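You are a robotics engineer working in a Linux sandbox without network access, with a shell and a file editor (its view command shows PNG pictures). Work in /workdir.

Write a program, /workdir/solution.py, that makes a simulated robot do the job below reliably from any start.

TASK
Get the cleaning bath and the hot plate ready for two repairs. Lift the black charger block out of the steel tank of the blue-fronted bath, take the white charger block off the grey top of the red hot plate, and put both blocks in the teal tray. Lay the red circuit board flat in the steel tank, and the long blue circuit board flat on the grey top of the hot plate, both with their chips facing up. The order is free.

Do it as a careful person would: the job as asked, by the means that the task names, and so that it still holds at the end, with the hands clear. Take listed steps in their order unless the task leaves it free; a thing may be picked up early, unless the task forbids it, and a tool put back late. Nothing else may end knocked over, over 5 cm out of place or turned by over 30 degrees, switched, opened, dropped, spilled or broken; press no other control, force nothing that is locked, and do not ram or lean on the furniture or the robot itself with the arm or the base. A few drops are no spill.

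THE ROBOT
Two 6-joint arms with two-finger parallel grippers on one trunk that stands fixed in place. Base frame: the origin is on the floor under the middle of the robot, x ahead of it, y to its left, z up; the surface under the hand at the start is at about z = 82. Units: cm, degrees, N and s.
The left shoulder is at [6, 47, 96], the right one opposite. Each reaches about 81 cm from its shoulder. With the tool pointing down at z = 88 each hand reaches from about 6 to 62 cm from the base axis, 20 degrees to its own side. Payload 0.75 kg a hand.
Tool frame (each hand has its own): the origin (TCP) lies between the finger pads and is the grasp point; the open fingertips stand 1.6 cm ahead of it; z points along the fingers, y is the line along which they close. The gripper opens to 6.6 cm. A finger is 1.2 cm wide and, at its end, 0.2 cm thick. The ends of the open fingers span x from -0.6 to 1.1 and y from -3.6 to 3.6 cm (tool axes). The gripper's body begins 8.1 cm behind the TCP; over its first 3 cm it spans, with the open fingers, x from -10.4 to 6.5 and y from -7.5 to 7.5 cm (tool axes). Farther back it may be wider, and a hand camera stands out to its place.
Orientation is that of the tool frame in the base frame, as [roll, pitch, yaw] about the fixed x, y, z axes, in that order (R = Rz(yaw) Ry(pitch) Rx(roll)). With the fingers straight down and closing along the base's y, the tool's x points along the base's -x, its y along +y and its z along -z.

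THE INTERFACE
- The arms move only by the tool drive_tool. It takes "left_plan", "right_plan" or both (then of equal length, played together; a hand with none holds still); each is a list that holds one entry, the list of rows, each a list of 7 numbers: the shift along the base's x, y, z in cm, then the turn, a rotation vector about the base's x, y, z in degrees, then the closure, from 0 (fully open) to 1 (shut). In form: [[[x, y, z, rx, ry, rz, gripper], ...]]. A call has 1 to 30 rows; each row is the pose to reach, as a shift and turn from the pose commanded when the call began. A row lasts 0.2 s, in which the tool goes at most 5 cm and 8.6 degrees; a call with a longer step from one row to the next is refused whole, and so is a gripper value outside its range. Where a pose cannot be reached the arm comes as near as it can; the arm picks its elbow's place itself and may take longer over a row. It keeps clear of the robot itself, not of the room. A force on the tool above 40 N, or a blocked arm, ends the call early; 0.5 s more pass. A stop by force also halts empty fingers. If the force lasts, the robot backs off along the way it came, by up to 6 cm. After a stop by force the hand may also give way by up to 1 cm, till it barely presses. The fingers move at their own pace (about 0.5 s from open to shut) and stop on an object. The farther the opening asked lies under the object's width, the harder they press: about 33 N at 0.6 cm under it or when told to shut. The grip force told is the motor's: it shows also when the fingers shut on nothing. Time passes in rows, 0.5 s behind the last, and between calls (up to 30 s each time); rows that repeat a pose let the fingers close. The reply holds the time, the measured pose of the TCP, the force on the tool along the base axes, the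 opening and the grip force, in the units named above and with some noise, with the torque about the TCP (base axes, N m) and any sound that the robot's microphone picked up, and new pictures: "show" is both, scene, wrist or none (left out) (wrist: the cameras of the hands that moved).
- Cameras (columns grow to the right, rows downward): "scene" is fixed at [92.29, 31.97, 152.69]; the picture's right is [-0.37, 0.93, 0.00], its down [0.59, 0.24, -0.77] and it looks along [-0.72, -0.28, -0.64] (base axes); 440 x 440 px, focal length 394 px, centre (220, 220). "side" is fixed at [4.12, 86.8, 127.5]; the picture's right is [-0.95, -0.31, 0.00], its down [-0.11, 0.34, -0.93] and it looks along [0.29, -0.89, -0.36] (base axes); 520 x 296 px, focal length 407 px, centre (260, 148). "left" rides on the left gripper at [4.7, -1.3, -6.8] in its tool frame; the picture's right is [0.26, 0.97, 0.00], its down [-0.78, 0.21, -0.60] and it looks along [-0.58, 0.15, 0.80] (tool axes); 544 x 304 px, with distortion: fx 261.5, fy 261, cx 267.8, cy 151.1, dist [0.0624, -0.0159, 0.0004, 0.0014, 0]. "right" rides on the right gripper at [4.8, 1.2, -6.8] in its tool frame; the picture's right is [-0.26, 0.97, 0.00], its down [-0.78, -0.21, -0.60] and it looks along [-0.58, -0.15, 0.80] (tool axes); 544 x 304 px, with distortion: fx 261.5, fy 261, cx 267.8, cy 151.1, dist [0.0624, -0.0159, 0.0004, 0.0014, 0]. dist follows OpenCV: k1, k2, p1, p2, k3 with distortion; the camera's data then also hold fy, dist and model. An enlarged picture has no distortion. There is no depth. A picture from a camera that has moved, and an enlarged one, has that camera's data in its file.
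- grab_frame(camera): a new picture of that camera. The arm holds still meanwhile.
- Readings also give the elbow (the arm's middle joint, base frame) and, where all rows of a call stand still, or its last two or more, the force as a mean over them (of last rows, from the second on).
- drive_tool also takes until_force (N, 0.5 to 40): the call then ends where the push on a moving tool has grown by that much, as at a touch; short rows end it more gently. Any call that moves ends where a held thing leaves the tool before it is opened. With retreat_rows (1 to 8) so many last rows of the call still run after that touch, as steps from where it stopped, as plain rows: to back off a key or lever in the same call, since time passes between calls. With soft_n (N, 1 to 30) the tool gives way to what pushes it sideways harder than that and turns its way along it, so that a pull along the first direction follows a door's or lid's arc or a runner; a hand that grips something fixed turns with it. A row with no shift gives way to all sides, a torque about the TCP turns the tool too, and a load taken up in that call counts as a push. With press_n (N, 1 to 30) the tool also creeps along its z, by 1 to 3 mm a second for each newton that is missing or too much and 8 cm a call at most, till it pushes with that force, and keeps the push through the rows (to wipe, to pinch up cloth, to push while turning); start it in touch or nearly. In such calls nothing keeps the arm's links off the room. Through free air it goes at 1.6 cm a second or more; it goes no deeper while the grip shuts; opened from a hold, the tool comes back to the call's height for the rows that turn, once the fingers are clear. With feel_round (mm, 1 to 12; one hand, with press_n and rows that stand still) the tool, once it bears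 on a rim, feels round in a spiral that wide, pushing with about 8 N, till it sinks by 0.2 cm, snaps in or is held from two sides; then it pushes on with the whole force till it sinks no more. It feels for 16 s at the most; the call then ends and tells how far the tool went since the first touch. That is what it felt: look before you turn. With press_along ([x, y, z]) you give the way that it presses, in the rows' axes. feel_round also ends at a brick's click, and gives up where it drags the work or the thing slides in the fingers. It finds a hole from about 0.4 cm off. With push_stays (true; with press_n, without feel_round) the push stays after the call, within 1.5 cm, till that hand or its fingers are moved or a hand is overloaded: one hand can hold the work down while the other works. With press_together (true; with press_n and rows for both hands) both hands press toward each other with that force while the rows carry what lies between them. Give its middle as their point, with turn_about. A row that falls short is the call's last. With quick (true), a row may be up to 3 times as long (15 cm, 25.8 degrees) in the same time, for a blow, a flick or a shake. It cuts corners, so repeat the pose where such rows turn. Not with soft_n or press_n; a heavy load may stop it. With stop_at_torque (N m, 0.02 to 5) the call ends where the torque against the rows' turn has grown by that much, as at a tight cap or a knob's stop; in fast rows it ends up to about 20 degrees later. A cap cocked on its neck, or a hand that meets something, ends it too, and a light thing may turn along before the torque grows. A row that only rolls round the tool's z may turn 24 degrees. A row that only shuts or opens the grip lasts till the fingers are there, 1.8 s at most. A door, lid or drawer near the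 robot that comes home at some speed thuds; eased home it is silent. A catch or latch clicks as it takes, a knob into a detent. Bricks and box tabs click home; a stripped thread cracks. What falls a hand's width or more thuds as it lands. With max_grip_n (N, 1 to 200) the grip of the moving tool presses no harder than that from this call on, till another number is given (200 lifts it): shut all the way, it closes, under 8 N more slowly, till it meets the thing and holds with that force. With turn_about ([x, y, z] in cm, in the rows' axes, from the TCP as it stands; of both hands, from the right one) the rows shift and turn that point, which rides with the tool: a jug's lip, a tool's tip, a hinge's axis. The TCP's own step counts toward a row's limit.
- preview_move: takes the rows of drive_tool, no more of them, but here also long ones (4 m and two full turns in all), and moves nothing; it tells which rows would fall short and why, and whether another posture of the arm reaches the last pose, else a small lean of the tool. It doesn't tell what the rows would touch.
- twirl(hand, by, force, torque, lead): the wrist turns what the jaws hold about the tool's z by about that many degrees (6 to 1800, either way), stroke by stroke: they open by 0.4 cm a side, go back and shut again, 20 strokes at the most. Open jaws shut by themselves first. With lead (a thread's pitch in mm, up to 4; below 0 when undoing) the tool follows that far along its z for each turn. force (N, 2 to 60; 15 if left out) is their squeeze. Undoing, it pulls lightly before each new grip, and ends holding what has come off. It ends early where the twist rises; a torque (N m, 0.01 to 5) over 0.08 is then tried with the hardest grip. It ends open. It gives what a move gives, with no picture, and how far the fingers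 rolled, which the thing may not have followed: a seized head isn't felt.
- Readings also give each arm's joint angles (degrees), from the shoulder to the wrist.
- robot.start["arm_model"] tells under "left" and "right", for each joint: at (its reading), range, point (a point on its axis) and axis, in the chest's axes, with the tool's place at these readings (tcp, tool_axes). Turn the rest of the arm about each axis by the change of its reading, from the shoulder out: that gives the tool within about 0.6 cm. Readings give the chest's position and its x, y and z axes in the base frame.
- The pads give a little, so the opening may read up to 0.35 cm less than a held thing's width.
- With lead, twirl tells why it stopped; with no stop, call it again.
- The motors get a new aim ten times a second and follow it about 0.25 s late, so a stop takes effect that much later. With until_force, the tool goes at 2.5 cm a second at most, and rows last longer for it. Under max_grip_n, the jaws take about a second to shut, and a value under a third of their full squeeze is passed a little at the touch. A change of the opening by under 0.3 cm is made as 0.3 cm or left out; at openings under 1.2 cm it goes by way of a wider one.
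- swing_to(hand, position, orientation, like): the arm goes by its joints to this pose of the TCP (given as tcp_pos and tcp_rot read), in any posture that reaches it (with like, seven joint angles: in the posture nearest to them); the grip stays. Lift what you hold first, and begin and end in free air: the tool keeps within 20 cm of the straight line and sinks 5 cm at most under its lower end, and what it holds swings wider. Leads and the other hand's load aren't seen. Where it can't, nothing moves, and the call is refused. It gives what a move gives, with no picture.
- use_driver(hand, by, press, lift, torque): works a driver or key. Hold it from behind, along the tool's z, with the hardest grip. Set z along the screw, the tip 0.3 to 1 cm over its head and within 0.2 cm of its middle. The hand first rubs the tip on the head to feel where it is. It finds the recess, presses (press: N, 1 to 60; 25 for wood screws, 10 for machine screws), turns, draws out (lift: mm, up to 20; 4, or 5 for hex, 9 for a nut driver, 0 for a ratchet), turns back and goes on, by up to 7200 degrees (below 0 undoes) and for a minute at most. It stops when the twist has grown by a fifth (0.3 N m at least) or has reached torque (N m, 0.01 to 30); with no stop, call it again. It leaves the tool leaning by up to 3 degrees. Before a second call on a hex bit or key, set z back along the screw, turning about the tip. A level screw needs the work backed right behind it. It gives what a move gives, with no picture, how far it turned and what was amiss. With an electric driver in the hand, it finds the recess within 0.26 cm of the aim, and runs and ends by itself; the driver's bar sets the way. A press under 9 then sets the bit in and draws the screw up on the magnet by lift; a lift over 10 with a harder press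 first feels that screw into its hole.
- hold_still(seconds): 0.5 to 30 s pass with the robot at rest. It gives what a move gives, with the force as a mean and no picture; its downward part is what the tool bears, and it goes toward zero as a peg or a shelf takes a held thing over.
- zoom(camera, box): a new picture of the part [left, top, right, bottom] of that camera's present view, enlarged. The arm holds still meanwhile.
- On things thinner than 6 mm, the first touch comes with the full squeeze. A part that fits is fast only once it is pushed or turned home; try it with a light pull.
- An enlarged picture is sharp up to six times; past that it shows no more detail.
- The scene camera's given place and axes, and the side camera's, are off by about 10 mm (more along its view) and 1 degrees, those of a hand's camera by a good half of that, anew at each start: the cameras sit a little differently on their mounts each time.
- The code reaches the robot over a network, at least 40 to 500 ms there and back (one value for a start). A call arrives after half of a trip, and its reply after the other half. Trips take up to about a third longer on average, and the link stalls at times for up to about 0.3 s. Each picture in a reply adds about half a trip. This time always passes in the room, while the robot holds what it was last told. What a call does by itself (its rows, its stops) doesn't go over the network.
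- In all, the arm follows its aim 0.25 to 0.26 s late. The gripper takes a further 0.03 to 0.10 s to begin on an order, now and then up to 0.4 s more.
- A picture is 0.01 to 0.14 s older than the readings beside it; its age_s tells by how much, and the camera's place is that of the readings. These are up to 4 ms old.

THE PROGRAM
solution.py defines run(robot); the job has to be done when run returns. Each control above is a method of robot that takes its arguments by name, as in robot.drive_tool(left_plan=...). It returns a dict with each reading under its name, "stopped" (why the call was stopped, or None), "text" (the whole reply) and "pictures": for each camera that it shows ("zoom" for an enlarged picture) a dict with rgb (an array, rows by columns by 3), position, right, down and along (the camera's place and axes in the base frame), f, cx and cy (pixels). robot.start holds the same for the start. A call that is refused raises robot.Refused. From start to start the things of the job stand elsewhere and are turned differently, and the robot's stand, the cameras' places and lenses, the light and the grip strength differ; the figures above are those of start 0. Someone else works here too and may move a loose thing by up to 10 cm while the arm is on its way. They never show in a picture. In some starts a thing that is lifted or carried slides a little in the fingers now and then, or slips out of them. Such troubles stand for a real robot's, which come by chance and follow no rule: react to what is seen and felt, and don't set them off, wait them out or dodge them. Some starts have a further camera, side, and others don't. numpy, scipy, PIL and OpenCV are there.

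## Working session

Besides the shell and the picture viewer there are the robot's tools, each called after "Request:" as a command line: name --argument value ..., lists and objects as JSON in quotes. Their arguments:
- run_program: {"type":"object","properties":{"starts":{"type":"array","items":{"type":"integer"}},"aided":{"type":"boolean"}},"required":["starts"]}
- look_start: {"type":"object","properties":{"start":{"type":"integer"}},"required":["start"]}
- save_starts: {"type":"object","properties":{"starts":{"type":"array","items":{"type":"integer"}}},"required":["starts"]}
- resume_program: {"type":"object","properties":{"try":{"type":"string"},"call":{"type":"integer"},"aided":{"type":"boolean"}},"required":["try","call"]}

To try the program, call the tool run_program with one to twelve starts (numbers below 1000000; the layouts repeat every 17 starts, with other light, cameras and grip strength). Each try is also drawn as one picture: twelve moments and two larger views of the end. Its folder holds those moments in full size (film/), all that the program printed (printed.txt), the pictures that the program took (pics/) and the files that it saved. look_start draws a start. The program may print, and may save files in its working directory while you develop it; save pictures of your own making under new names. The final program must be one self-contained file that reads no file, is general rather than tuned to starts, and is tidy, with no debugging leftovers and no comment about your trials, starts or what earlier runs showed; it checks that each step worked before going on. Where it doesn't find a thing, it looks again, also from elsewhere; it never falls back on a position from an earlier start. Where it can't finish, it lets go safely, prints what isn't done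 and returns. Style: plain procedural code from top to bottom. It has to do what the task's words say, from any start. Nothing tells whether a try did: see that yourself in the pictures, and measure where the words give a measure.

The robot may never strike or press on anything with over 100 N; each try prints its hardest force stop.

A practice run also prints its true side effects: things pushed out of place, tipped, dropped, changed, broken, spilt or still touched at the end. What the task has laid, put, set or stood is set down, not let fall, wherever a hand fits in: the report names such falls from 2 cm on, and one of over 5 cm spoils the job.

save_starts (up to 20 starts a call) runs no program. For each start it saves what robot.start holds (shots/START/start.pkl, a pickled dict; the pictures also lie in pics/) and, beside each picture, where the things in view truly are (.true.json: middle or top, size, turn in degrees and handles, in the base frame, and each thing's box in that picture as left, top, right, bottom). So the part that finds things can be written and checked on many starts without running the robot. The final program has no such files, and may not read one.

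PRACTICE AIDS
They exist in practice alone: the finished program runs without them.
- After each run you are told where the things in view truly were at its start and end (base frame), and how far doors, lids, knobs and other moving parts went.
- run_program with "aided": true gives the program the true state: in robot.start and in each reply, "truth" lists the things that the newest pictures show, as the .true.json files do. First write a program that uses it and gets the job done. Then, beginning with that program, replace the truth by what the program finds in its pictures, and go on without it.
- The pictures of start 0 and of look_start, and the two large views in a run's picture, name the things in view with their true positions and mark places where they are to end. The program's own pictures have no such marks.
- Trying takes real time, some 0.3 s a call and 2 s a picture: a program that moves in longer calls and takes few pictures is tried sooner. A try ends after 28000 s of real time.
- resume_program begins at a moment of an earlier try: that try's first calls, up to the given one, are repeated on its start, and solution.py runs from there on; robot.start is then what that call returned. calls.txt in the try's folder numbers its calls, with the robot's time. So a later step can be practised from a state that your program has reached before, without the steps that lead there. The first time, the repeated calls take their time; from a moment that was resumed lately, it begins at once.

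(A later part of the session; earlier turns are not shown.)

Request:
run_program --starts '[1,2,0,10]' --aided true

```text
start 1: the program ran to its end; ended at 1597 s after 740 calls; force stops 0; side effects: charger main on the floor; charger main was dropped, not set down; wall charger was let fall 102 cm into its place; picture: runs/008_start1/film.png
truly, at the start (base frame, cm): wall charger middle [41.6, 33.1, 92.5], turned -92.0 degrees; job tray middle [46.0, 5.0, 83.2], turned 0.0 degrees; wall charger middle [38.5, -31.2, 92.5], turned -146.0 degrees; logic board middle [32.4, 6.8, 82.2], turned 145.0 degrees; ultrasonic bath tank top [41.7, 33.1, 91.2], turned -90.0 degrees; logic board middle [32.0, -12.8, 82.2], turned 161.0 degrees; preheater plate top [44.0, -29.0, 91.2], turned -90.0 degrees; preheater heat dial middle [34.0, -29.3, 85.6], turned to 0.0 degrees (shut 0.0, open 240.0); ultrasonic bath stop button middle [32.8, 25.4, 87.0], slid to -0.0 (shut 0.0, open 0.3); preheater middle [44.0, -29.0, 86.6], turned -90.0 degrees; ultrasonic bath start button middle [32.8, 29.0, 87.0], slid to -0.0 (shut 0.0, open 0.3); preheater power switch middle [34.6, -35.5, 86.0], turned to -12.0 degrees (shut -12.0, open 12.0); ultrasonic bath time dial middle [32.0, 34.0, 86.5], turned to 120.0 degrees (shut 0.0, open 240.0); ultrasonic bath middle [41.7, 33.1, 89.3], turned -90.0 degrees; tweezers middle [57.0, -18.0, 82.4], turned -80.0 degrees; mended lead right plug middle [58.0, -7.6, 82.6], turned -88.0 degrees
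truly, at the end (base frame, cm): wall charger middle [45.7, 9.9, 83.7], turned -179.0 degrees; job tray middle [45.9, 5.2, 83.2], turned 0.0 degrees; wall charger middle [20.8, -37.1, 1.3], turned 55.0 degrees; logic board middle [41.4, 33.3, 91.4], turned -90.0 degrees; ultrasonic bath tank top [41.7, 33.1, 91.2], turned -90.0 degrees; logic board middle [32.0, -12.8, 82.2], turned 161.0 degrees; preheater plate top [44.0, -29.0, 91.2], turned -90.0 degrees; ultrasonic bath time dial middle [32.0, 34.0, 86.5], turned to 120.0 degrees (shut 0.0, open 240.0); preheater power switch middle [34.6, -35.5, 86.0], turned to -12.0 degrees (shut -12.0, open 12.0); preheater heat dial middle [34.0, -29.3, 85.6], turned to 0.0 degrees (shut 0.0, open 240.0); ultrasonic bath middle [41.7, 33.1, 89.3], turned -90.0 degrees; preheater middle [44.0, -29.0, 86.6], turned -90.0 degrees; ultrasonic bath cord middle [48.9, 43.1, 83.3]; ultrasonic bath plug middle [48.5, 52.1, 84.2], turned -88.0 degrees; preheater cord middle [56.1, -33.8, 83.7]; screwdriver middle [55.7, -37.2, 82.6], turned 0.0 degrees
truly, parts that move: preheater heat dial turns from 0 (shut) to 240 (open) degrees: 0 at the start, 0 to 0 on the way, 0 at the end; ultrasonic bath stop button slides from 0 (shut) to 3 (open) mm: -0 at the start, -0 to -0 on the way, -0 at the end; ultrasonic bath start button slides from 0 (shut) to 3 (open) mm: -0 at the start, -0 to -0 on the way, -0 at the end; preheater power switch turns from -12 (shut) to 12 (open) degrees: -12 at the start, -12 to -12 on the way, -12 at the end; ultrasonic bath time dial turns from 0 (shut) to 240 (open) degrees: 120 at the start, 120 to 120 on the way, 120 at the end; board holder screw knob turns from 0 (shut) to 630 (open) degrees: 0 at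 the start, 0 to 0 on the way, 0 at the end; board holder jaw slides from 0 (shut) to 14 (open) mm: 0 at the start, 0 to 0 on the way, 0 at the end; solder top drawer slides from 0 (shut) to 380 (open) mm: 0 at the start, 0 to 0 on the way, 0 at the end
 6.59 0.1 (63.6,-15.0,86.4|-2)
[714  1549]     steer (63.1,-15.0,85.9|4) err [-0.17 -0.18 -2.06 -0.91  1.54  0.15] F [26.3, 17.0, -2.9]
[715  1551]     steer (63.1,-15.0,85.2|4) err [ 0.12 -0.06  0.01 -0.33  0.07  0.61] F [19.8, 12.6, -2.7]
[716  1554]     steer (63.1,-15.0,82.6|4) err [-0.   -0.05  0.53  0.25 -0.53  0.24] F [20.4, 13.2, -2.0]
[717  1556]     opening 3.0 gap 3.01 0.0 (63.1,-15.1,83.1|4)
[718  1558]     opening 6.6 gap 6.59 0.1 (63.1,-15.1,83.2|4)
[719  1559]     opening 6.6 gap 6.59 0.0 (62.8,-15.5,86.2|4)
white charger: the fingers missed the white charger
[721  1563]     travel right (57.0,-18.5,95.3|29) -> (57.0,-18.5,95.3|29) err [-0.09 -0.09 -2.34 -1.14  1.88 -0.27] gap 6.59
[723  1564]   find white charger v[197] r14 0.43/1.00 (63.4,-16.3,82.0|-1) 0.7s
[724  1567]     travel right (56.4,-16.1,95.3|-2) -> (56.4,-16.1,95.3|-2) err [-0.04 -0.38 -0.43 -0.51 -0.19  0.03] gap 6.59
[726  1568]   find white charger v[198] r14 0.53/1.00 (63.5,-15.2,82.0|-4) 0.8s
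[726  1568] grip 7.1 (array([0. , 0. , 0.6]), np.float64(-0.0), np.float64(25.0)) 6.6 0.2s
[728  1573]     travel right (63.5,-15.2,89.6|-4) -> (63.5,-15.2,89.6|-4) err [-0.17 -0.01 -0.14 -0.53 -0.27  0.31] gap 6.59
[729  1574]     steer (63.5,-15.2,89.6|-4) err [ 0.   -0.11 -0.4  -0.21  0.09 -0.09] F [-26.8, -16.8, -4.2]
[730  1574]   find white charger v[199] r2.0 0.40/0.40 (63.7,-15.0,82.0|178) 0.1s
[731  1577]     steer (63.7,-15.0,86.8|-2) err [-0.04  0.01 -0.13  0.02  0.32 -0.2 ] F [-0.5, 0.2, 3.0]
[732  1577]   find white charger v[200] r2.0 0.46/0.50 (63.2,-15.0,82.0|-176) 0.1s
[732  1577]     opening 6.6 gap 6.59 0.0 (63.6,-14.9,86.7|-2)
[733  1578]     steer (63.2,-15.0,85.9|4) err [-0.31 -0.17 -2.35 -1.04  2.25  0.38] F [28.7, 19.7, -2.3]
[734  1580]     steer (63.2,-15.0,85.2|4) err [ 0.16 -0.13 -0.11 -0.23 -0.04  0.15] F [29.9, 18.7, -1.7]
[735  1583]     steer (63.2,-15.0,82.6|4) err [ 0.11  0.02  0.76  0.34 -0.63  0.25] F [21.9, 14.9, 0.2]
[736  1585]     opening 3.0 gap 3.01 0.1 (63.3,-14.9,83.3|4)
[737  1587]     opening 6.6 gap 6.59 0.1 (63.3,-14.9,83.3|4)
[738  1588]     opening 6.6 gap 6.59 0.1 (63.0,-15.4,86.5|4)
white charger: the fingers missed the white charger
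[738  1588] FAILED white charger (63.2,-15.0,82.0|4)
[740  1597]     travel right (22.0,-36.0,110.0|-0) -> (22.0,-36.0,110.0|-0) err [ 0.38  0.08  0.14 -0.47 -0.52  0.12] gap 6.59








































 ['black charger:ok', 'red board:ok', 'white charger:FAILED'] 740 calls 201 pictures

start 2: the program ran to its end; ended at 112 s after 56 calls; force stops 0; side effects: none; picture: runs/008_start2/film.png
truly, at the start (base frame, cm): wall charger middle [36.6, 33.1, 92.5], turned -92.0 degrees; job tray middle [41.0, 5.0, 83.2], turned 0.0 degrees; wall charger middle [38.5, -31.1, 92.5], turned -33.0 degrees; logic board middle [28.0, 7.5, 82.2], turned 18.0 degrees; ultrasonic bath tank top [36.7, 33.1, 91.2], turned -90.0 degrees; logic board middle [27.2, -8.3, 82.2], turned -26.0 degrees; preheater plate top [39.0, -29.0, 91.2], turned -90.0 degrees; ultrasonic bath stop button middle [27.8, 25.4, 87.0], slid to -0.0 (shut 0.0, open 0.3); preheater middle [39.0, -29.0, 86.6], turned -90.0 degrees; preheater heat dial middle [29.0, -29.3, 85.6], turned to 0.0 degrees (shut 0.0, open 240.0); ultrasonic bath middle [36.7, 33.1, 89.3], turned -90.0 degrees; ultrasonic bath time dial middle [27.0, 34.0, 86.5], turned to 120.0 degrees (shut 0.0, open 240.0); mended lead left half middle [52.1, 12.3, 82.4]; preheater power switch middle [29.6, -35.5, 86.0], turned to -12.0 degrees (shut -12.0, open 12.0); tweezers middle [52.0, -18.0, 82.4], turned -80.0 degrees; mended lead left plug middle [52.0, 18.6, 82.6], turned -88.0 degrees
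truly, at the end (base frame, cm): wall charger middle [36.6, 33.1, 92.5], turned -92.0 degrees; job tray middle [41.0, 5.0, 83.2], turned 0.0 degrees; wall charger middle [38.5, -31.1, 92.5], turned -33.0 degrees; logic board middle [28.0, 7.5, 82.2], turned 18.0 degrees; ultrasonic bath tank top [36.7, 33.1, 91.2], turned -90.0 degrees; logic board middle [27.2, -8.3, 82.2], turned -26.0 degrees; preheater plate top [39.0, -29.0, 91.2], turned -90.0 degrees; preheater power switch middle [29.6, -35.5, 86.0], turned to -12.0 degrees (shut -12.0, open 12.0); ultrasonic bath middle [36.7, 33.1, 89.3], turned -90.0 degrees; preheater heat dial middle [29.0, -29.3, 85.6], turned to 0.0 degrees (shut 0.0, open 240.0); preheater middle [39.0, -29.0, 86.6], turned -90.0 degrees; ultrasonic bath cord middle [43.9, 43.1, 83.3]; ultrasonic bath plug middle [43.5, 52.1, 84.2], turned -88.0 degrees; logic board middle [57.0, 36.0, 82.4], turned -95.0 degrees; mended lead left plug middle [52.0, 18.6, 82.6], turned -88.0 degrees; preheater cord middle [51.1, -33.8, 83.7]
truly, parts that move: ultrasonic bath stop button slides from 0 (shut) to 3 (open) mm: -0 at the start, -0 to -0 on the way, -0 at the end; preheater heat dial turns from 0 (shut) to 240 (open) degrees: 0 at the start, 0 to 0 on the way, 0 at the end; ultrasonic bath time dial turns from 0 (shut) to 240 (open) degrees: 120 at the start, 120 to 120 on the way, 120 at the end; preheater power switch turns from -12 (shut) to 12 (open) degrees: -12 at the start, -12 to -12 on the way, -12 at the end; ultrasonic bath start button slides from 0 (shut) to 3 (open) mm: -0 at the start, -0 to -0 on the way, -0 at the end
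3.2,82.0|-1) 0.4s
[ 32    52]   find hot plate v[0, 1, 2] r18 0.20/0.51 (36.4,13.6,82.0|3) 0.3s
[ 35    63]     travel left (31.7,35.6,115.1|-24) -> (31.7,35.6,115.1|-24) err [ 0.39 -0.41  0.15 -0.63  0.92 -0.52] gap 6.59
[ 37    64]   find bath v[0, 1, 2, 9] r18 0.32/0.70 (37.2,33.0,82.0|-1) 0.5s
[ 37    64]   find hot plate v[0, 1, 2, 9] r18 0.17/0.47 (36.4,13.5,82.0|4) 0.4s
[ 38    68]     travel left (37.6,39.0,115.1|-94) -> (37.6,39.0,115.1|-94) err [-0.14 -0.13  0.42 -0.42  1.74 -0.05] gap 6.59
[ 40    70]   find bath v[0, 1, 2, 9, 10] r18 0.33/0.70 (37.2,33.0,82.0|-1) 0.6s
[ 40    70]   find hot plate v[0, 1, 2, 9, 10] r18 0.14/0.79 (36.4,31.8,82.0|-0) 0.5s
[ 41    76]     travel left (31.8,30.4,115.1|26) -> (31.8,30.4,115.1|26) err [ 0.51 -0.27 -0.15  0.36  0.29 -0.12] gap 6.59
[ 43    77]   find bath v[0, 1, 2, 9, 10, 11] r18 0.33/0.69 (37.2,33.0,82.0|-1) 0.8s
[ 43    77]   find hot plate v[0, 1, 2, 9, 10, 11] r18 0.14/0.76 (36.1,30.8,82.0|7) 0.6s
[ 44    82]     travel left (34.1,38.1,115.1|-59) -> (34.1,38.1,115.1|-59) err [ 0.4  -0.24 -0.24 -0.42  2.24  0.21] gap 6.59
[ 46    83]   find bath v[0, 1, 2, 9, 10, 11, 12] r18 0.32/0.69 (37.2,33.0,82.0|-1) 0.9s
[ 46    83]   find hot plate v[0, 1, 2, 9, 10, 11, 12] r18 0.12/0.75 (36.4,32.1,82.0|1) 0.7s
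[ 47    88]     travel left (31.2,32.9,115.1|1) -> (31.2,32.9,115.1|1) err [ 0.44 -0.12 -0.21 -0.07  1.1  -0.04] gap 6.59
[ 49    89]   find bath v[0, 1, 2, 9, 10, 11, 12, 13] r18 0.33/0.67 (36.9,33.0,82.0|-1) 1.2s
[ 49    89]   find hot plate v[0, 1, 2, 9, 10, 11, 12, 13] r18 0.12/0.71 (35.9,30.8,82.0|7) 0.8s
[ 50    95]     travel left (33.6,28.1,115.1|56) -> (33.6,28.1,115.1|56) err [-0.02  0.12  0.42  0.36 -0.63 -0.27] gap 6.59
[ 52    97]   find bath v[0, 1, 2, 9, 10, 11, 12, 13, 14] r18 0.32/0.67 (37.2,33.2,82.0|-1) 1.2s
[ 52    97]   find hot plate v[0, 1, 2, 9, 10, 11, 12, 13, 14] r18 0.12/0.70 (35.9,30.8,82.0|7) 0.9s
[ 54   111]     travel left (40.5,38.2,115.1|-124) -> (40.5,38.2,115.1|-124) err [-0.11 -0.08  0.34  0.05  2.09 -0.  ] gap 6.59
Traceback (most recent call last):
  File "solution.py", line 987, in run
    try: _run(Spy(robot))
         ~~~~^^^^^^^^^^^^
  File "solution.py", line 928, in run
    appliance = find_appliance(hand, things, views)
  File "solution.py", line 714, in find_appliance
    raise Trouble(f"the {hand.name} camera finds no appliance")
<run_path>.Trouble: the left camera finds no appliance









































 ['CRASH'] 56 calls 16 pictures

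start 0: the program ran to its end; ended at 122 s after 57 calls; force stops 0; side effects: none; picture: runs/008_start0/film.png
truly, at the start (base frame, cm): wall charger middle [36.6, 38.1, 92.5], turned -92.0 degrees; job tray middle [42.0, 10.5, 83.4], turned 2.0 degrees; wall charger middle [42.3, -25.5, 92.5], turned -34.0 degrees; logic board middle [31.4, 6.2, 82.2], turned 177.0 degrees; ultrasonic bath tank top [36.7, 38.1, 91.2], turned -90.0 degrees; logic board middle [30.5, -7.5, 82.2], turned 76.0 degrees; preheater plate top [39.0, -24.0, 91.2], turned -90.0 degrees; preheater middle [39.0, -24.0, 86.6], turned -90.0 degrees; preheater heat dial middle [29.0, -24.3, 85.6], turned to 0.0 degrees (shut 0.0, open 240.0); ultrasonic bath stop button middle [27.8, 30.4, 87.0], slid to -0.0 (shut 0.0, open 0.3); ultrasonic bath start button middle [27.8, 34.0, 87.0], slid to -0.0 (shut 0.0, open 0.3); tweezers middle [52.0, -13.0, 82.4], turned -80.0 degrees; preheater power switch middle [29.6, -30.5, 86.0], turned to -12.0 degrees (shut -12.0, open 12.0); mended lead right plug middle [53.0, -2.6, 82.6], turned -88.0 degrees; ultrasonic bath middle [36.7, 38.1, 89.3], turned -90.0 degrees; pry tool middle [56.0, -13.9, 82.3], turned -94.0 degrees
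truly, at the end (base frame, cm): wall charger middle [36.6, 38.1, 92.5], turned -92.0 degrees; job tray middle [42.0, 10.5, 83.4], turned 2.0 degrees; wall charger middle [42.3, -25.5, 92.5], turned -34.0 degrees; logic board middle [31.4, 6.2, 82.2], turned 177.0 degrees; ultrasonic bath tank top [36.7, 38.1, 91.2], turned -90.0 degrees; logic board middle [30.5, -7.5, 82.2], turned 76.0 degrees; preheater plate top [39.0, -24.0, 91.2], turned -90.0 degrees; ultrasonic bath middle [36.7, 38.1, 89.3], turned -90.0 degrees; preheater power switch middle [29.6, -30.5, 86.0], turned to -12.0 degrees (shut -12.0, open 12.0); preheater heat dial middle [29.0, -24.3, 85.6], turned to 0.0 degrees (shut 0.0, open 240.0); ultrasonic bath time dial middle [27.0, 39.0, 86.5], turned to 120.0 degrees (shut 0.0, open 240.0); ultrasonic bath start button middle [27.8, 34.0, 87.0], slid to -0.0 (shut 0.0, open 0.3); ultrasonic bath cord middle [43.9, 48.1, 83.3]; ultrasonic bath stop button middle [27.8, 30.4, 87.0], slid to -0.0 (shut 0.0, open 0.3); preheater middle [39.0, -24.0, 86.6], turned -90.0 degrees; logic board middle [57.0, 41.0, 82.4], turned -95.0 degrees
truly, parts that move: preheater heat dial turns from 0 (shut) to 240 (open) degrees: 0 at the start, 0 to 0 on the way, 0 at the end; ultrasonic bath stop button slides from 0 (shut) to 3 (open) mm: -0 at the start, -0 to -0 on the way, -0 at the end; ultrasonic bath start button slides from 0 (shut) to 3 (open) mm: -0 at the start, -0 to -0 on the way, -0 at the end; preheater power switch turns from -12 (shut) to 12 (open) degrees: -12 at the start, -12 to -12 on the way, -12 at the end; ultrasonic bath time dial turns from 0 (shut) to 240 (open) degrees: 120 at the start, 120 to 120 on the way, 120 at the end
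9.6,82.0|4) 0.4s
[ 34    60]   find hot plate v[0, 1, 2] r18 0.16/0.54 (39.0,14.1,82.0|5) 0.3s
[ 36    67]     travel left (31.6,40.9,115.1|-13) -> (31.6,40.9,115.1|-13) err [ 0.45 -0.19 -0.08 -0.7   1.16 -0.17] gap 6.6
[ 38    69]   find bath v[0, 1, 2, 10] r18 0.32/0.70 (36.0,39.1,82.0|5) 0.5s
[ 38    69]   find hot plate v[0, 1, 2, 10] r18 0.13/0.31 (23.5,16.1,82.0|13) 0.4s
[ 39    73]     travel left (35.5,45.0,115.1|-85) -> (35.5,45.0,115.1|-85) err [-0.18 -0.12  0.38 -0.76  1.64 -0.18] gap 6.6
[ 41    75]   find bath v[0, 1, 2, 10, 11] r18 0.31/0.69 (35.9,38.8,82.0|4) 0.6s
[ 41    75]   find hot plate v[0, 1, 2, 10, 11] r18 0.12/0.51 (39.2,11.5,82.0|-2) 0.5s
[ 42    81]     travel left (31.0,35.4,115.1|35) -> (31.0,35.4,115.1|35) err [ 0.52 -0.14 -0.16  0.41  0.37  0.11] gap 6.6
[ 44    83]   find bath v[0, 1, 2, 10, 11, 12] r18 0.34/0.69 (36.0,39.1,82.0|5) 0.8s
[ 44    83]   find hot plate v[0, 1, 2, 10, 11, 12] r18 0.11/0.42 (39.2,11.5,82.0|-2) 0.6s
[ 45    88]     travel left (32.2,43.6,115.1|-50) -> (32.2,43.6,115.1|-50) err [ 0.38 -0.06 -0.3  -0.86  2.25  0.23] gap 6.6
[ 47    90]   find bath v[0, 1, 2, 10, 11, 12, 13] r18 0.34/0.70 (36.0,38.6,82.0|3) 0.9s
[ 47    90]   find hot plate v[0, 1, 2, 10, 11, 12, 13] r18 0.09/0.76 (35.1,38.0,82.0|5) 0.7s
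[ 48    95]     travel left (30.1,37.6,115.1|9) -> (30.1,37.6,115.1|9) err [ 0.36 -0.06 -0.24 -0.08  0.84  0.01] gap 6.6
[ 50    96]   find bath v[0, 1, 2, 10, 11, 12, 13, 14] r18 0.33/0.69 (36.0,38.9,82.0|5) 1.1s
[ 50    96]   find hot plate v[0, 1, 2, 10, 11, 12, 13, 14] r18 0.09/0.73 (35.1,38.0,82.0|5) 0.8s
[ 51   103]     travel left (33.5,33.5,115.1|65) -> (33.5,33.5,115.1|65) err [-0.15  0.12  0.4   0.24 -0.8  -0.19] gap 6.6
[ 53   104]   find bath v[0, 1, 2, 10, 11, 12, 13, 14, 15] r18 0.33/0.69 (36.0,38.9,82.0|5) 1.2s
[ 53   104]   find hot plate v[0, 1, 2, 10, 11, 12, 13, 14, 15] r18 0.09/0.71 (35.1,38.0,82.0|5) 0.9s
[ 55   120]     travel left (38.6,44.3,115.1|-115) -> (38.6,44.3,115.1|-115) err [-0.19 -0.03  0.37 -0.33  1.89  0.  ] gap 6.6
Traceback (most recent call last):
  File "solution.py", line 987, in run
    try: _run(Spy(robot))
         ~~~~^^^^^^^^^^^^
  File "solution.py", line 928, in run
    appliance = find_appliance(hand, things, views)
  File "solution.py", line 714, in find_appliance
    raise Trouble(f"the {hand.name} camera finds no appliance")
<run_path>.Trouble: the left camera finds no appliance









































 ['CRASH'] 57 calls 17 pictures

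start 10: the program ran to its end; ended at 109 s after 56 calls; force stops 0; side effects: none; picture: runs/008_start10/film.png
truly, at the start (base frame, cm): wall charger middle [36.6, 33.1, 92.5], turned -92.0 degrees; job tray middle [41.0, 5.0, 83.2], turned 0.0 degrees; wall charger middle [41.3, -30.8, 92.5], turned -84.0 degrees; logic board middle [29.1, 4.5, 82.2], turned -25.0 degrees; ultrasonic bath tank top [36.7, 33.0, 91.2], turned -90.0 degrees; logic board middle [33.9, -16.2, 82.2], turned 93.0 degrees; preheater plate top [39.0, -29.0, 91.2], turned -90.0 degrees; ultrasonic bath stop button middle [27.8, 25.4, 87.0], slid to -0.0 (shut 0.0, open 0.3); preheater middle [39.0, -29.0, 86.6], turned -90.0 degrees; preheater heat dial middle [28.9, -29.3, 85.6], turned to 0.0 degrees (shut 0.0, open 240.0); ultrasonic bath middle [36.8, 33.0, 89.3], turned -90.0 degrees; preheater power switch middle [29.6, -35.5, 86.0], turned to -12.0 degrees (shut -12.0, open 12.0); mended lead left half middle [52.1, 12.3, 82.4]; ultrasonic bath time dial middle [27.0, 34.0, 86.5], turned to 120.0 degrees (shut 0.0, open 240.0); mended lead left plug middle [52.0, 18.6, 82.6], turned -88.0 degrees; tweezers middle [52.0, -18.0, 82.4], turned -80.0 degrees
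truly, at the end (base frame, cm): wall charger middle [36.6, 33.1, 92.5], turned -92.0 degrees; job tray middle [41.0, 5.0, 83.2], turned 0.0 degrees; wall charger middle [41.3, -30.8, 92.5], turned -84.0 degrees; logic board middle [29.1, 4.5, 82.2], turned -25.0 degrees; ultrasonic bath tank top [36.7, 33.0, 91.2], turned -90.0 degrees; logic board middle [33.9, -16.2, 82.2], turned 93.0 degrees; preheater plate top [39.0, -29.0, 91.2], turned -90.0 degrees; preheater power switch middle [29.6, -35.5, 86.0], turned to -12.0 degrees (shut -12.0, open 12.0); ultrasonic bath middle [36.8, 33.0, 89.3], turned -90.0 degrees; preheater heat dial middle [28.9, -29.3, 85.6], turned to 0.0 degrees (shut 0.0, open 240.0); preheater middle [39.0, -29.0, 86.6], turned -90.0 degrees; ultrasonic bath cord middle [43.9, 43.1, 83.3]; mended lead left plug middle [52.0, 18.6, 82.6], turned -88.0 degrees; preheater cord middle [51.1, -33.8, 83.7]; screwdriver middle [50.7, -37.2, 82.6], turned 0.0 degrees; mended lead left half middle [52.1, 12.3, 82.4]
truly, parts that move: ultrasonic bath stop button slides from 0 (shut) to 3 (open) mm: -0 at the start, -0 to -0 on the way, -0 at the end; preheater heat dial turns from 0 (shut) to 240 (open) degrees: 0 at the start, 0 to 0 on the way, 0 at the end; preheater power switch turns from -12 (shut) to 12 (open) degrees: -12 at the start, -12 to -12 on the way, -12 at the end; ultrasonic bath time dial turns from 0 (shut) to 240 (open) degrees: 120 at the start, 120 to 120 on the way, 120 at the end; ultrasonic bath start button slides from 0 (shut) to 3 (open) mm: -0 at the start, -0 to -0 on the way, -0 at the end
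5.8,32.9,82.0|-0) 0.4s
[ 32    51]   find hot plate v[0, 1, 2] r18 0.13/0.88 (35.1,31.8,82.0|-0) 0.3s
[ 35    61]     travel left (30.4,35.4,115.1|-25) -> (30.4,35.4,115.1|-25) err [ 0.57 -0.35  0.2  -0.66  1.39 -0.6 ] gap 6.6
[ 37    62]   find bath v[0, 1, 2, 9] r18 0.22/0.73 (35.8,32.9,82.0|-0) 0.5s
[ 37    62]   find hot plate v[0, 1, 2, 9] r18 0.14/0.84 (34.8,30.6,82.0|4) 0.4s
[ 38    66]     travel left (36.3,38.8,115.1|-95) -> (36.3,38.8,115.1|-95) err [-0.12 -0.01  0.59 -0.32  1.59  0.17] gap 6.6
[ 40    68]   find bath v[0, 1, 2, 9, 10] r18 0.22/0.72 (35.8,32.9,82.0|-0) 0.7s
[ 40    68]   find hot plate v[0, 1, 2, 9, 10] r18 0.13/0.80 (34.8,30.6,82.0|4) 0.5s
[ 41    73]     travel left (30.4,30.4,115.1|25) -> (30.4,30.4,115.1|25) err [ 0.4  -0.13 -0.14  0.42  0.53 -0.16] gap 6.6
[ 43    74]   find bath v[0, 1, 2, 9, 10, 11] r18 0.21/0.72 (35.8,32.9,82.0|-0) 0.8s
[ 43    74]   find hot plate v[0, 1, 2, 9, 10, 11] r18 0.14/0.77 (34.8,30.6,82.0|4) 0.6s
[ 44    80]     travel left (32.8,38.1,115.1|-60) -> (32.8,38.1,115.1|-60) err [ 0.38 -0.29 -0.13 -0.17  2.19  0.01] gap 6.6
[ 46    81]   find bath v[0, 1, 2, 9, 10, 11, 12] r18 0.21/0.72 (35.8,32.9,82.0|-0) 0.9s
[ 46    81]   find hot plate v[0, 1, 2, 9, 10, 11, 12] r18 0.12/0.76 (34.8,30.6,82.0|4) 0.7s
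[ 47    85]     travel left (29.8,32.9,115.1|-0) -> (29.8,32.9,115.1|-0) err [ 0.34 -0.19 -0.07  0.05  0.87 -0.37] gap 6.6
[ 49    86]   find bath v[0, 1, 2, 9, 10, 11, 12, 13] r18 0.22/0.71 (35.8,32.9,82.0|-0) 1.1s
[ 49    86]   find hot plate v[0, 1, 2, 9, 10, 11, 12, 13] r18 0.12/0.72 (34.8,30.6,82.0|4) 0.8s
[ 50    93]     travel left (32.3,28.0,115.1|55) -> (32.3,28.0,115.1|55) err [ 0.    0.24  0.5   0.47 -0.68 -0.23] gap 6.6
[ 52    94]   find bath v[0, 1, 2, 9, 10, 11, 12, 13, 14] r18 0.21/0.71 (35.8,32.9,82.0|-0) 1.2s
[ 52    94]   find hot plate v[0, 1, 2, 9, 10, 11, 12, 13, 14] r18 0.12/0.71 (34.8,30.6,82.0|4) 0.9s
[ 54   108]     travel left (39.2,37.7,115.1|-125) -> (39.2,37.7,115.1|-125) err [-0.13 -0.13  0.5   0.06  1.91 -0.17] gap 6.6
Traceback (most recent call last):
  File "solution.py", line 987, in run
    try: _run(Spy(robot))
         ~~~~^^^^^^^^^^^^
  File "solution.py", line 928, in run
    appliance = find_appliance(hand, things, views)
  File "solution.py", line 714, in find_appliance
    raise Trouble(f"the {hand.name} camera finds no appliance")
<run_path>.Trouble: the left camera finds no appliance









































 ['CRASH'] 56 calls 16 pictures
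```

```bash
cd /workdir && sed -i "s/print('\\\\n' \* 40, D.summary/print(' ' * 3000, D.summary/" dev/dbg.py && grep -n "3000" dev/dbg.py; head -c 14000 runs/008_start1/printed.txt | cut -c1-170
```

```text
56:    print(' ' * 3000, D.summary, D.calls, 'calls', len(D.views), 'pictures')
[  2     5]     travel right (22.0,-36.0,110.0|-0) -> (22.0,-36.0,110.0|-0) err [0.32 0.3  0.5  0.3  0.1  0.1 ] gap 6.59
[  4    10]     travel left (22.0,36.0,113.5|-0) -> (22.0,36.0,113.5|-0) err [ 0.2  -0.05  0.5  -0.2  -0.3  -0.1 ] gap 6.59
[  8    14]     travel left (22.0,29.0,115.5|-0) -> (22.0,29.0,115.5|-0) err [-0.2   0.25  0.31 -0.1   0.   -0.1 ] gap 6.59
[ 11    18]     travel left (22.0,22.0,113.5|-0) -> (22.0,22.0,113.5|-0) err [-0.09  0.27  0.36 -0.   -0.1  -0.1 ] gap 6.59
[ 14    23]     travel left (20.0,8.0,107.5|-0) -> (20.0,8.0,107.5|-0) err [-0.02  0.13  0.54 -0.4  -0.5  -0.2 ] gap 6.59
[ 17    28]     travel left (34.0,20.0,107.5|-80) -> (34.0,20.0,107.5|-80) err [-0.23 -0.07 -0.54  0.55  2.03  0.21] gap 6.59
[ 19    29] mount 1.0 [-0.03 -0.46 -0.2   0.06  0.01  0.29]
[ 19    29]   find red board v[2] r26 0.88/0.53 (35.0,8.5,82.0|-123) 0.1s
[ 19    29]   find blue board v[2] r26 0.67/0.55 (34.8,-10.7,82.0|-108) 0.2s
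[ 19    29]   find red board v[3] r26 0.82/1.00 (34.8,7.6,82.0|-124) 0.1s
[ 19    29]   find blue board v[3] r26 0.58/0.42 (34.4,-11.8,82.0|-105) 0.1s
[ 19    29]   find red board v[4] r26 0.90/1.00 (33.9,8.5,82.0|-124) 0.1s
[ 19    29]   find blue board v[4] r26 0.71/1.00 (33.9,-9.5,82.0|-106) 0.2s
[ 20    33]     travel left (28.5,11.2,103.0|-23) -> (28.5,11.2,103.0|-23) err [-0.06  0.15  0.54 -0.81  0.13 -0.26] gap 6.59
[ 22    35]   find red board v[5] r14 0.96/1.00 (33.9,7.6,82.0|-125) 0.1s
[ 22    35]   flaws 1 0.2 [ 0.01 -0.11 -0.26 -3.61 -0.63 -0.03  0.    0.    0.02  0.22  0.09 -0.   -0.01]
[ 23    39]     travel left (25.6,2.9,103.0|22) -> (25.6,2.9,103.0|22) err [ 0.    0.21 -0.04  0.3  -0.49 -0.09] gap 6.59
[ 25    40]   find red board v[6] r14 1.04/1.00 (32.0,5.7,82.0|-125) 0.1s
[ 25    40]   flaws 2 0.4 [-0.01 -0.97  0.73 -3.77 -0.61  0.79  0.2  -0.01  0.04  0.09  0.04  0.06 -0.03]
[ 27    49]     travel left (31.3,13.0,103.0|-88) -> (31.3,13.0,103.0|-88) err [ 0.01 -0.24 -0.8   1.04  2.1  -0.23] gap 6.59
[ 29    50]   find red board v[7] r14 0.98/1.00 (31.5,6.0,82.0|-125) 0.1s
[ 29    50]   flaws 3 1.1 [ 0.01 -1.    0.81 -3.27 -0.76  0.9  -0.04  0.03  0.02  0.12  0.49  0.07 -0.03]
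[ 30    54]     travel left (37.1,10.8,103.0|-138) -> (37.1,10.8,103.0|-138) err [-0.24  0.09  0.03  0.86  1.76  0.02] gap 6.59
[ 32    55]   find red board v[8] r14 1.02/1.00 (31.9,6.1,82.0|-124) 0.1s
[ 32    55]   flaws 4 1.2 [-0.03 -1.44  1.46 -3.13 -0.69  0.43  0.05  0.08  0.01  0.39  0.43  0.03 -0.03]
[ 32    55]   find bath v[0, 1, 2] r18 0.53/0.78 (40.9,33.1,82.0|1) 0.4s
[ 32    55]   find hot plate v[0, 1, 2] r18 0.17/0.54 (23.5,26.5,82.0|-4) 0.3s
[ 35    66]     travel left (35.4,35.3,115.1|-22) -> (35.4,35.3,115.1|-22) err [ 0.47 -0.2  -0.15 -0.54  1.16 -0.44] gap 6.59
[ 37    67]   find bath v[0, 1, 2, 9] r18 0.50/0.75 (40.9,33.1,82.0|1) 0.5s
[ 37    67]   find hot plate v[0, 1, 2, 9] r18 0.14/0.81 (40.0,30.3,82.0|4) 0.4s
[ 38    72]     travel left (41.1,39.1,115.1|-92) -> (41.1,39.1,115.1|-92) err [-0.17 -0.09  0.16 -0.4   1.64  0.06] gap 6.59
[ 40    73]   find bath v[0, 1, 2, 9, 10] r18 0.49/0.72 (40.9,32.9,82.0|-0) 0.6s
[ 40    73]   find hot plate v[0, 1, 2, 9, 10] r18 0.12/0.77 (39.5,31.1,82.0|9) 0.5s
[ 42    84]     travel left (35.6,30.1,115.1|28) -> (35.6,30.1,115.1|28) err [ 0.47 -0.19 -0.42  0.2   0.54 -0.06] gap 6.59
[ 44    85]   find bath v[0, 1, 2, 9, 10, 11] r18 0.49/0.71 (40.9,32.9,82.0|-0) 0.8s
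[ 44    85]   find hot plate v[0, 1, 2, 9, 10, 11] r18 0.12/0.74 (39.5,31.1,82.0|9) 0.6s
[ 45    90]     travel left (22.0,36.0,110.0|-0) -> (22.0,36.0,110.0|-0) err [ 0.13 -0.06  0.52 -0.12 -0.02  0.38] gap 6.59
[ 48    94]     travel right (22.0,-36.0,113.5|-0) -> (22.0,-36.0,113.5|-0) err [ 0.    0.05  0.4   0.6  -0.4   0.  ] gap 6.59
[ 52    99]     travel right (22.0,-29.0,115.5|-0) -> (22.0,-29.0,115.5|-0) err [-0.06 -0.1   0.36  0.2   0.    0.2 ] gap 6.59
[ 55   102]     travel right (22.0,-22.0,113.5|-0) -> (22.0,-22.0,113.5|-0) err [-0.04 -0.19  0.45  0.   -0.1   0.2 ] gap 6.59
[ 58   107]     travel right (20.0,-8.0,107.5|-0) -> (20.0,-8.0,107.5|-0) err [-0.01 -0.03  0.57  0.4  -0.4   0.1 ] gap 6.59
[ 61   112]     travel right (34.0,-20.0,107.5|80) -> (34.0,-20.0,107.5|80) err [ 0.02  0.13 -0.6  -0.43  2.11 -0.31] gap 6.59
[ 63   113] mount 1.0 [-0.33 -0.07  0.8   0.23 -0.03 -0.12]
[ 63   113]   find red board v[14] r26 0.95/0.78 (33.3,6.3,82.0|-128) 0.1s
[ 63   113]   find blue board v[14] r26 0.99/0.97 (31.6,-13.2,82.0|-112) 0.2s
[ 63   113]   find red board v[15] r26 0.72/0.42 (32.5,5.7,82.0|-129) 0.2s
[ 63   113]   find blue board v[15] r26 0.95/1.00 (30.7,-13.7,82.0|-112) 0.2s
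[ 63   113]   find red board v[16] r26 0.95/1.00 (33.8,8.2,82.0|-128) 0.1s
[ 63   113]   find blue board v[16] r26 0.94/1.00 (32.0,-11.9,82.0|-113) 0.2s
[ 64   118]     travel right (24.2,-16.5,103.0|23) -> (24.2,-16.5,103.0|23) err [ 0.14  0.2  -0.26 -0.45  0.78  0.23] gap 6.59
[ 66   119]   find blue board v[17] r14 1.00/1.00 (31.6,-13.2,82.0|-112) 0.1s
[ 66   119]   flaws 1 0.1 [ 0.01 -0.29 -0.12 -1.8   0.72  0.02  0.    0.   -0.04  0.14 -0.03  0.    0.02]
[ 67   122]     travel right (26.6,-10.8,103.0|-29) -> (26.6,-10.8,103.0|-29) err [-0.01 -0.24  0.26 -0.19 -0.85  0.03] gap 6.59
[ 69   124]   find blue board v[18] r14 1.01/1.00 (32.1,-14.3,82.0|-112) 0.1s
[ 69   124]   flaws 2 0.9 [-0.    0.69 -1.   -2.76  0.65 -0.59  0.03  0.07 -0.08 -0.58  0.09 -0.05  0.05]
[ 71   132]     travel right (31.9,-20.8,103.0|81) -> (31.9,-20.8,103.0|81) err [ 0.11  0.22 -0.4  -0.41  1.9  -0.26] gap 6.59
[ 73   134]   find blue board v[19] r14 1.00/1.00 (33.1,-13.6,82.0|-113) 0.1s
[ 73   134]   flaws 3 1.2 [-0.01  1.49 -2.06 -2.68  0.91 -1.14  0.2   0.14 -0.13 -0.57  0.03 -0.09  0.07]
[ 74   137]     travel right (37.8,-18.5,103.0|131) -> (37.8,-18.5,103.0|131) err [-0.17 -0.01  0.15 -0.56  1.71 -0.23] gap 6.59
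[ 76   138]   find blue board v[20] r14 0.99/1.00 (33.0,-13.4,82.0|-111) 0.1s
[ 76   138]   flaws 4 1.5 [-0.14  1.81 -2.55 -2.26  1.06 -1.58  0.34  0.21 -0.12 -0.32 -0.19 -0.12  0.05]
[ 76   138]   find hot plate v[12, 13, 14] r18 0.64/0.89 (45.2,-30.1,82.0|-3) 0.3s
[ 78   144]     travel right (39.7,-32.4,109.7|23) -> (39.7,-32.4,109.7|23) err [ 0.27  0.15 -0.44  0.39  1.65  0.39] gap 6.59
[ 80   146]   find hot plate v[12, 13, 14, 21] r18 0.57/0.80 (45.2,-30.1,82.0|-3) 0.5s
[ 81   150]     travel right (45.5,-36.0,109.7|93) -> (45.5,-36.0,109.7|93) err [-0.04  0.07  0.24  0.63  1.37 -0.39] gap 6.59
[ 83   151]   find hot plate v[12, 13, 14, 21, 22] r18 0.53/0.74 (45.2,-30.1,82.0|-3) 0.6s
[ 84   157]     travel right (39.8,-27.4,109.7|-27) -> (39.8,-27.4,109.7|-27) err [ 0.44  0.03 -0.53 -0.58  0.64  0.06] gap 6.59
[ 86   158]   find hot plate v[12, 13, 14, 21, 22, 23] r18 0.51/0.76 (44.9,-30.1,82.0|-3) 0.7s
[ 87   163]     travel right (22.0,-36.0,110.0|-0) -> (22.0,-36.0,110.0|-0) err [ 0.39 -0.02  0.28  0.24 -0.02 -0.6 ] gap 6.59
[ 88   167]     travel left (38.3,9.5,106.1|-49) -> (38.3,9.5,106.1|-49) err [-0.03  0.29  0.03 -0.19  0.85  0.38] gap 6.59
[ 90   168]   find tray v[24] r14 0.81/0.83 (45.2,4.5,82.0|1) 0.1s
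[ 91   172]     travel left (37.7,34.2,106.3|-22) -> (37.7,34.2,106.3|-22) err [ 0.2  -0.15 -0.26 -0.53  1.16 -0.17] gap 6.59
[ 93   174]   find black charger v[25] r14 0.74/1.00 (40.7,32.7,91.2|-0) 1.1s
[ 93   174] grip 0.8 (array([0. , 0. , 0.6]), np.float64(-0.0), np.float64(0.0)) 6.6 0.3s
[ 94   178]     travel left (40.7,32.7,98.8|-0) -> (40.7,32.7,98.8|-0) err [ 0.03  0.1   0.73 -0.8  -0.5   0.  ] gap 6.59
[ 95   179]     steer (40.7,32.7,98.8|-0) err [-0.01  0.11 -0.13 -0.19 -0.18  0.17] F [0.0, 0.1, 4.1]
[ 96   179]   find black charger v[26] r2.0 0.70/0.96 (41.1,32.4,91.2|-2) 0.1s
[ 97   182]     steer (41.1,32.4,96.0|-2) err [-0.01 -0.05  0.13 -0.06  0.03  0.49] F [3.1, -1.4, 6.5]
[ 98   182]   find black charger v[27] r2.0 0.70/0.78 (41.0,32.4,91.2|179) 0.1s
[ 98   182]     opening 6.6 gap 6.59 0.0 (41.1,32.4,96.1|-2)
[ 99   184]     steer (41.0,32.4,95.1|-1) err [-0.03 -0.   -0.07 -0.03  0.02 -0.5 ] F [3.1, -0.8, 6.9]
[100   185]     steer (41.0,32.4,94.4|-1) err [-0.09 -0.04 -0.01  0.09  0.35  0.04] F [3.3, -1.3, 5.9]
[101   188]     steer (41.0,32.4,91.8|-1) err [ 0.06 -0.03  0.05  0.07  0.11  0.19] F [2.7, -1.7, 7.4]
[102   190]     opening 3.0 gap 3.9 28.9 (41.0,32.4,91.7|-1)
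[103   193] put black charger grip [0.   0.   0.48] cost 0.6
[105   200]     travel left (45.2,9.5,90.9|-89) -> (45.2,9.5,90.9|-89) err [-0.16  0.38  0.24 -0.1   1.72  0.27] gap 3.9
[106   202]     steer (45.2,9.5,88.9|-89) err [ 0.08 -0.12  0.09 -0.03 -0.28 -0.03] F [5.9, -4.2, 5.1]
[107   202]   find tray v[28] r2.0 0.53/0.31 (45.2,4.2,82.0|-0) 0.0s
[108   205]     steer (45.2,9.2,85.4|-90) err [ 0.06 -0.07  0.07 -0.21 -0.43  0.56] F [4.8, -5.8, 5.0]
[109   206]     steer (45.2,9.2,84.1|-90) err [-0.16  0.03 -0.11  0.38  0.42 -0.26] F [-1.2, -0.1, 2.7]
[110   209]     steer (45.2,9.2,82.0|-90) err [ 0.26 -0.39  1.7  -1.2  -1.2  -0.04] F [9.3, -9.8, 21.7]
[111   210]     opening 5.0 gap 5.02 0.9 (45.4,9.0,82.9|-90)
[113   214]     opening 6.6 gap 6.59 0.1 (44.6,9.7,85.9|-90)
[113   214] let go
[115   219]     travel left (43.0,11.2,97.5|-44) -> (43.0,11.2,97.5|-44) err [-0.02  0.02 -1.56  0.48  2.12 -0.24] gap 6.59
[117   221]   find black charger v[29] r14 0.79/1.00 (44.9,9.3,82.4|-89) 0.6s
[117   221] DELIVERED black charger (44.9,9.3,82.4|-89)
[118   224]     travel left (29.8,9.3,95.0|-58) -> (29.8,9.3,95.0|-58) err [ 0.13  0.05 -0.9   0.58  1.62  0.08] gap 6.59
[120   226]   find red board v[30] r14 0.95/0.95 (31.7,6.5,82.0|-124) 0.1s
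[120   226] grip 1.3 (array([0., 0., 0.]), np.float64(-0.0), np.float64(0.0)) 6.6 0.0s
[121   231]     travel left (31.7,6.5,89.0|-124) -> (31.7,6.5,89.0|-124) err [-0.13  0.19  0.54  0.12  1.43  0.19] gap 6.59
[122   233]     steer (31.7,6.5,87.5|-124) err [ 0.14 -0.04  0.01  0.3  -0.01  0.04] F [3.1, -3.8, 5.6]
[123   233]   find red board v[31] r2.0 0.94/0.70 (31.5,6.2,82.0|-125) 0.0s
[124   235]     steer (31.5,6.2,84.7|-125) err [ 0.02  0.13 -0.05 -0.13 -0.27  0.58] F [3.3, -3.3, 5.4]
[125   235]   find red board v[32] r2.0 0.90/0.72 (31.4,6.1,82.0|-126) 0.0s
[125   235]     opening 6.6 gap 6.59 0.0 (31.6,6.4,84.7|-124)
[126   237]     steer (31.4,6.1,83.8|-126) err [-0.12  0.23 -0.16  0.48  0.4  -0.26] F [-1.9, 5.8, 3.8]
[127   238]     steer (31.4,6.1,83.1|-126) err [ 0.01 -0.09  0.08 -0.08 -0.05 -0.13] F [-0.5, 1.3, 4.6]
[128   240]     steer (31.4,6.1,81.7|-126) err [ 0.11 -0.26  0.8  -0.32 -0.25 -0.08] F [5.0, -7.0, 17.3]
[129   242]     opening 3.6 gap 4.51 28.7 (31.3,5.9,82.4|-126)
[130   245] put red board grip [0.2 0.  0. ] cost 0.8
[132   252]     travel left (41.1,32.9,99.2|-0) -> (41.1,32.9,100.2|-0) err [-0.05 -0.06 -0.36 -0.12  0.98 -0.43] gap 4.48
[133   254]     steer (41.1,32.9,97.7|-0) err [ 0.01  0.05  0.15 -0.18  0.    0.33] F [13.7, -5.8, 4.3]
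[134   256]     steer (41.1,32.9,95.2|-0) err [-0.01  0.16  0.7  -0.42 -1.11  0.59] F [5.6, -1.6, 5.5]
[135   258]     steer (41.1,32.9,93.7|-0) err [-0.02  0.13  0.17 -0.18 -0.54  0.35] F [3.7, -0.7, 6.7]
[136   260]     steer (41.1,32.9,92.4|-0) err [-0.02 -0.08  0.02 -0.05 -0.06  0.05] F [3.1, -0.6, 6.6]
[137   262]     steer (41.1,32.9,90.3|-0) err [ 0.34 -0.24  1.12 -0.31 -0.98 -0.02] F [5.7, -2.3, 24.1]
[138   264]     opening 5.6 gap 5.54 0.0 (41.3,32.5,91.3|0)
[140   268]     opening 6.6 gap 6.59 0.1 (40.7,33.1,95.4|0)
[140   268] let go
[142   272]     travel left (38.0,33.9,104.2|-22) -> (38.0,33.9,104.2|-22) err [ 0.31  0.01 -0.31 -0.38  1.    0.29] gap 6.59
[144   273]   find red board v[33] r14 0.90/1.00 (40.8,32.9,91.2|-0) 0.1s
[144   273] DELIVERED red board (40.8,32.9,91.2|-0)
[146   278]     travel left (22.0,36.0,110.0|-0) -> (22.0,36.0,110.0|-0) err [ 0.35 -0.09  0.56 -0.65 -0.17 -0.01] gap 6.59
[147   283]     travel right (38.8,-4.2,104.5|53) -> (38.8,-4.2,104.5|53) err [ 0.02 -0.11  0.33  0.44  0.91 -0.4 ] gap 6.59
[149   284]   find tray v[34] r14 0.68/0.80 (46.7,3.7,82.0|1) 0.1s
[150   289]     travel right (41.7,-31.4,106.3|24) -> (41.7,-31.4,106.3|24) err [ 0.4   0.31 -0.5   0.32  1.25 -0.22] gap 6.59
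[152   290]   find white charger v[35] r14 0.62/0.43 (39.1,-31.5,91.2|-59) 0.9s
[153   294]     travel right (36.2,-29.5,106.3|-35) -> (36.2,-29.5,106.3|-35) err [ 0.2   0.02 -0.31 -0.7   0.48 -0.08] gap 6.59
[155   296]   find white charger v[36] r14 0.77/1.00 (39.3,-31.6,91.2|-61) 0.9s
[155   296] grip 3.1 (array([0. , 0. , 0.6]), np.float64(-0.0), np.float64(25.0)) 6.6 3.4s
[156   303]     travel right (39.3,-31.6,98.8|-61) -> (39.3,-31.6,98.8|-61) err [-0.01 -0.03  0.73 -0.26 -0.55  0.32] gap 6.59
[157   304]     steer (39.3,-31.6,98.8|-61) err [ 0.03  0.04 -0.03 -0.46 -0.15  0.06] F [-0.1, 1.1, 5.2]
[158   304]   find white charger v[37] r2.0 0.77/0.34 (39.5,-31.2,91.2|121) 0.1s
[159   307]     steer (39.5,-31.2,96.0|-59) err [-0.02 -0.02 -0.05  0.27  0.22 -0.2 ] F [1.9, 0.7, 5.4]
[160   307]   find white charger v[38] r2.0 0.74/0.58 (39.5,-31.2,91.2|121) 0.1s
[160   307]     opening 6.6 gap 6.59 0.1 (39.5,-31.2,95.9|-59)
[161   308]     steer (39.5,-31.2,95.1|-59) err [-0.01  0.02  0.04  0.13  0.27  0.22] F [1.0, 0.4, 7.4]
[162   310]     steer (39.5,-31.2,94.4|-59) err [-0.02  0.    0.02 -0.06 -0.39  0.18] F [1.8, 0.7, 6.8]
[163   313]     steer (39.5,-31.2,91.8|-59) err [ 0.04  0.1  -0.09 -0.21 -0.04  0.58] F [0.2, 2.2, 6.8]
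[164   315]     opening 3.0 gap 3.9 29.1 (39.6,-31.1,91.7|-59)
[165   318] put white charger grip [-0.06  0.    0.47] cost 1.7
[167   328]     travel right (46.8,-1.3,90.9|91) -> (46.8,-1.3,90.9|91) err [-0.2  -0.36 -0.09 -0.12  1.46  0.18] gap 3.9
[168   330]     steer (46.8,-1.3,88.9|91) err [0.19 0.18 0.33 0.36 0.21 0.29] F [3.6, 1.4, 5.5]
[169   330]   find tray v[39] r2.0 0.00/0.00 None 0.0s
[169   330] NOT CONFIRMED tray
[171   335]     travel right (40.1,-4.5,104.5|51) -> (40.1,-4.5,104.5|51) err [ 0.28  0.06 -1.7  -0.92  2.09  0.05] gap 3.9
[173   336]   find tray v[40] r14 0.14/0.28 (44.3,4.5,82.0|-5) 0.1s
[174   339]     travel right (34.0
```

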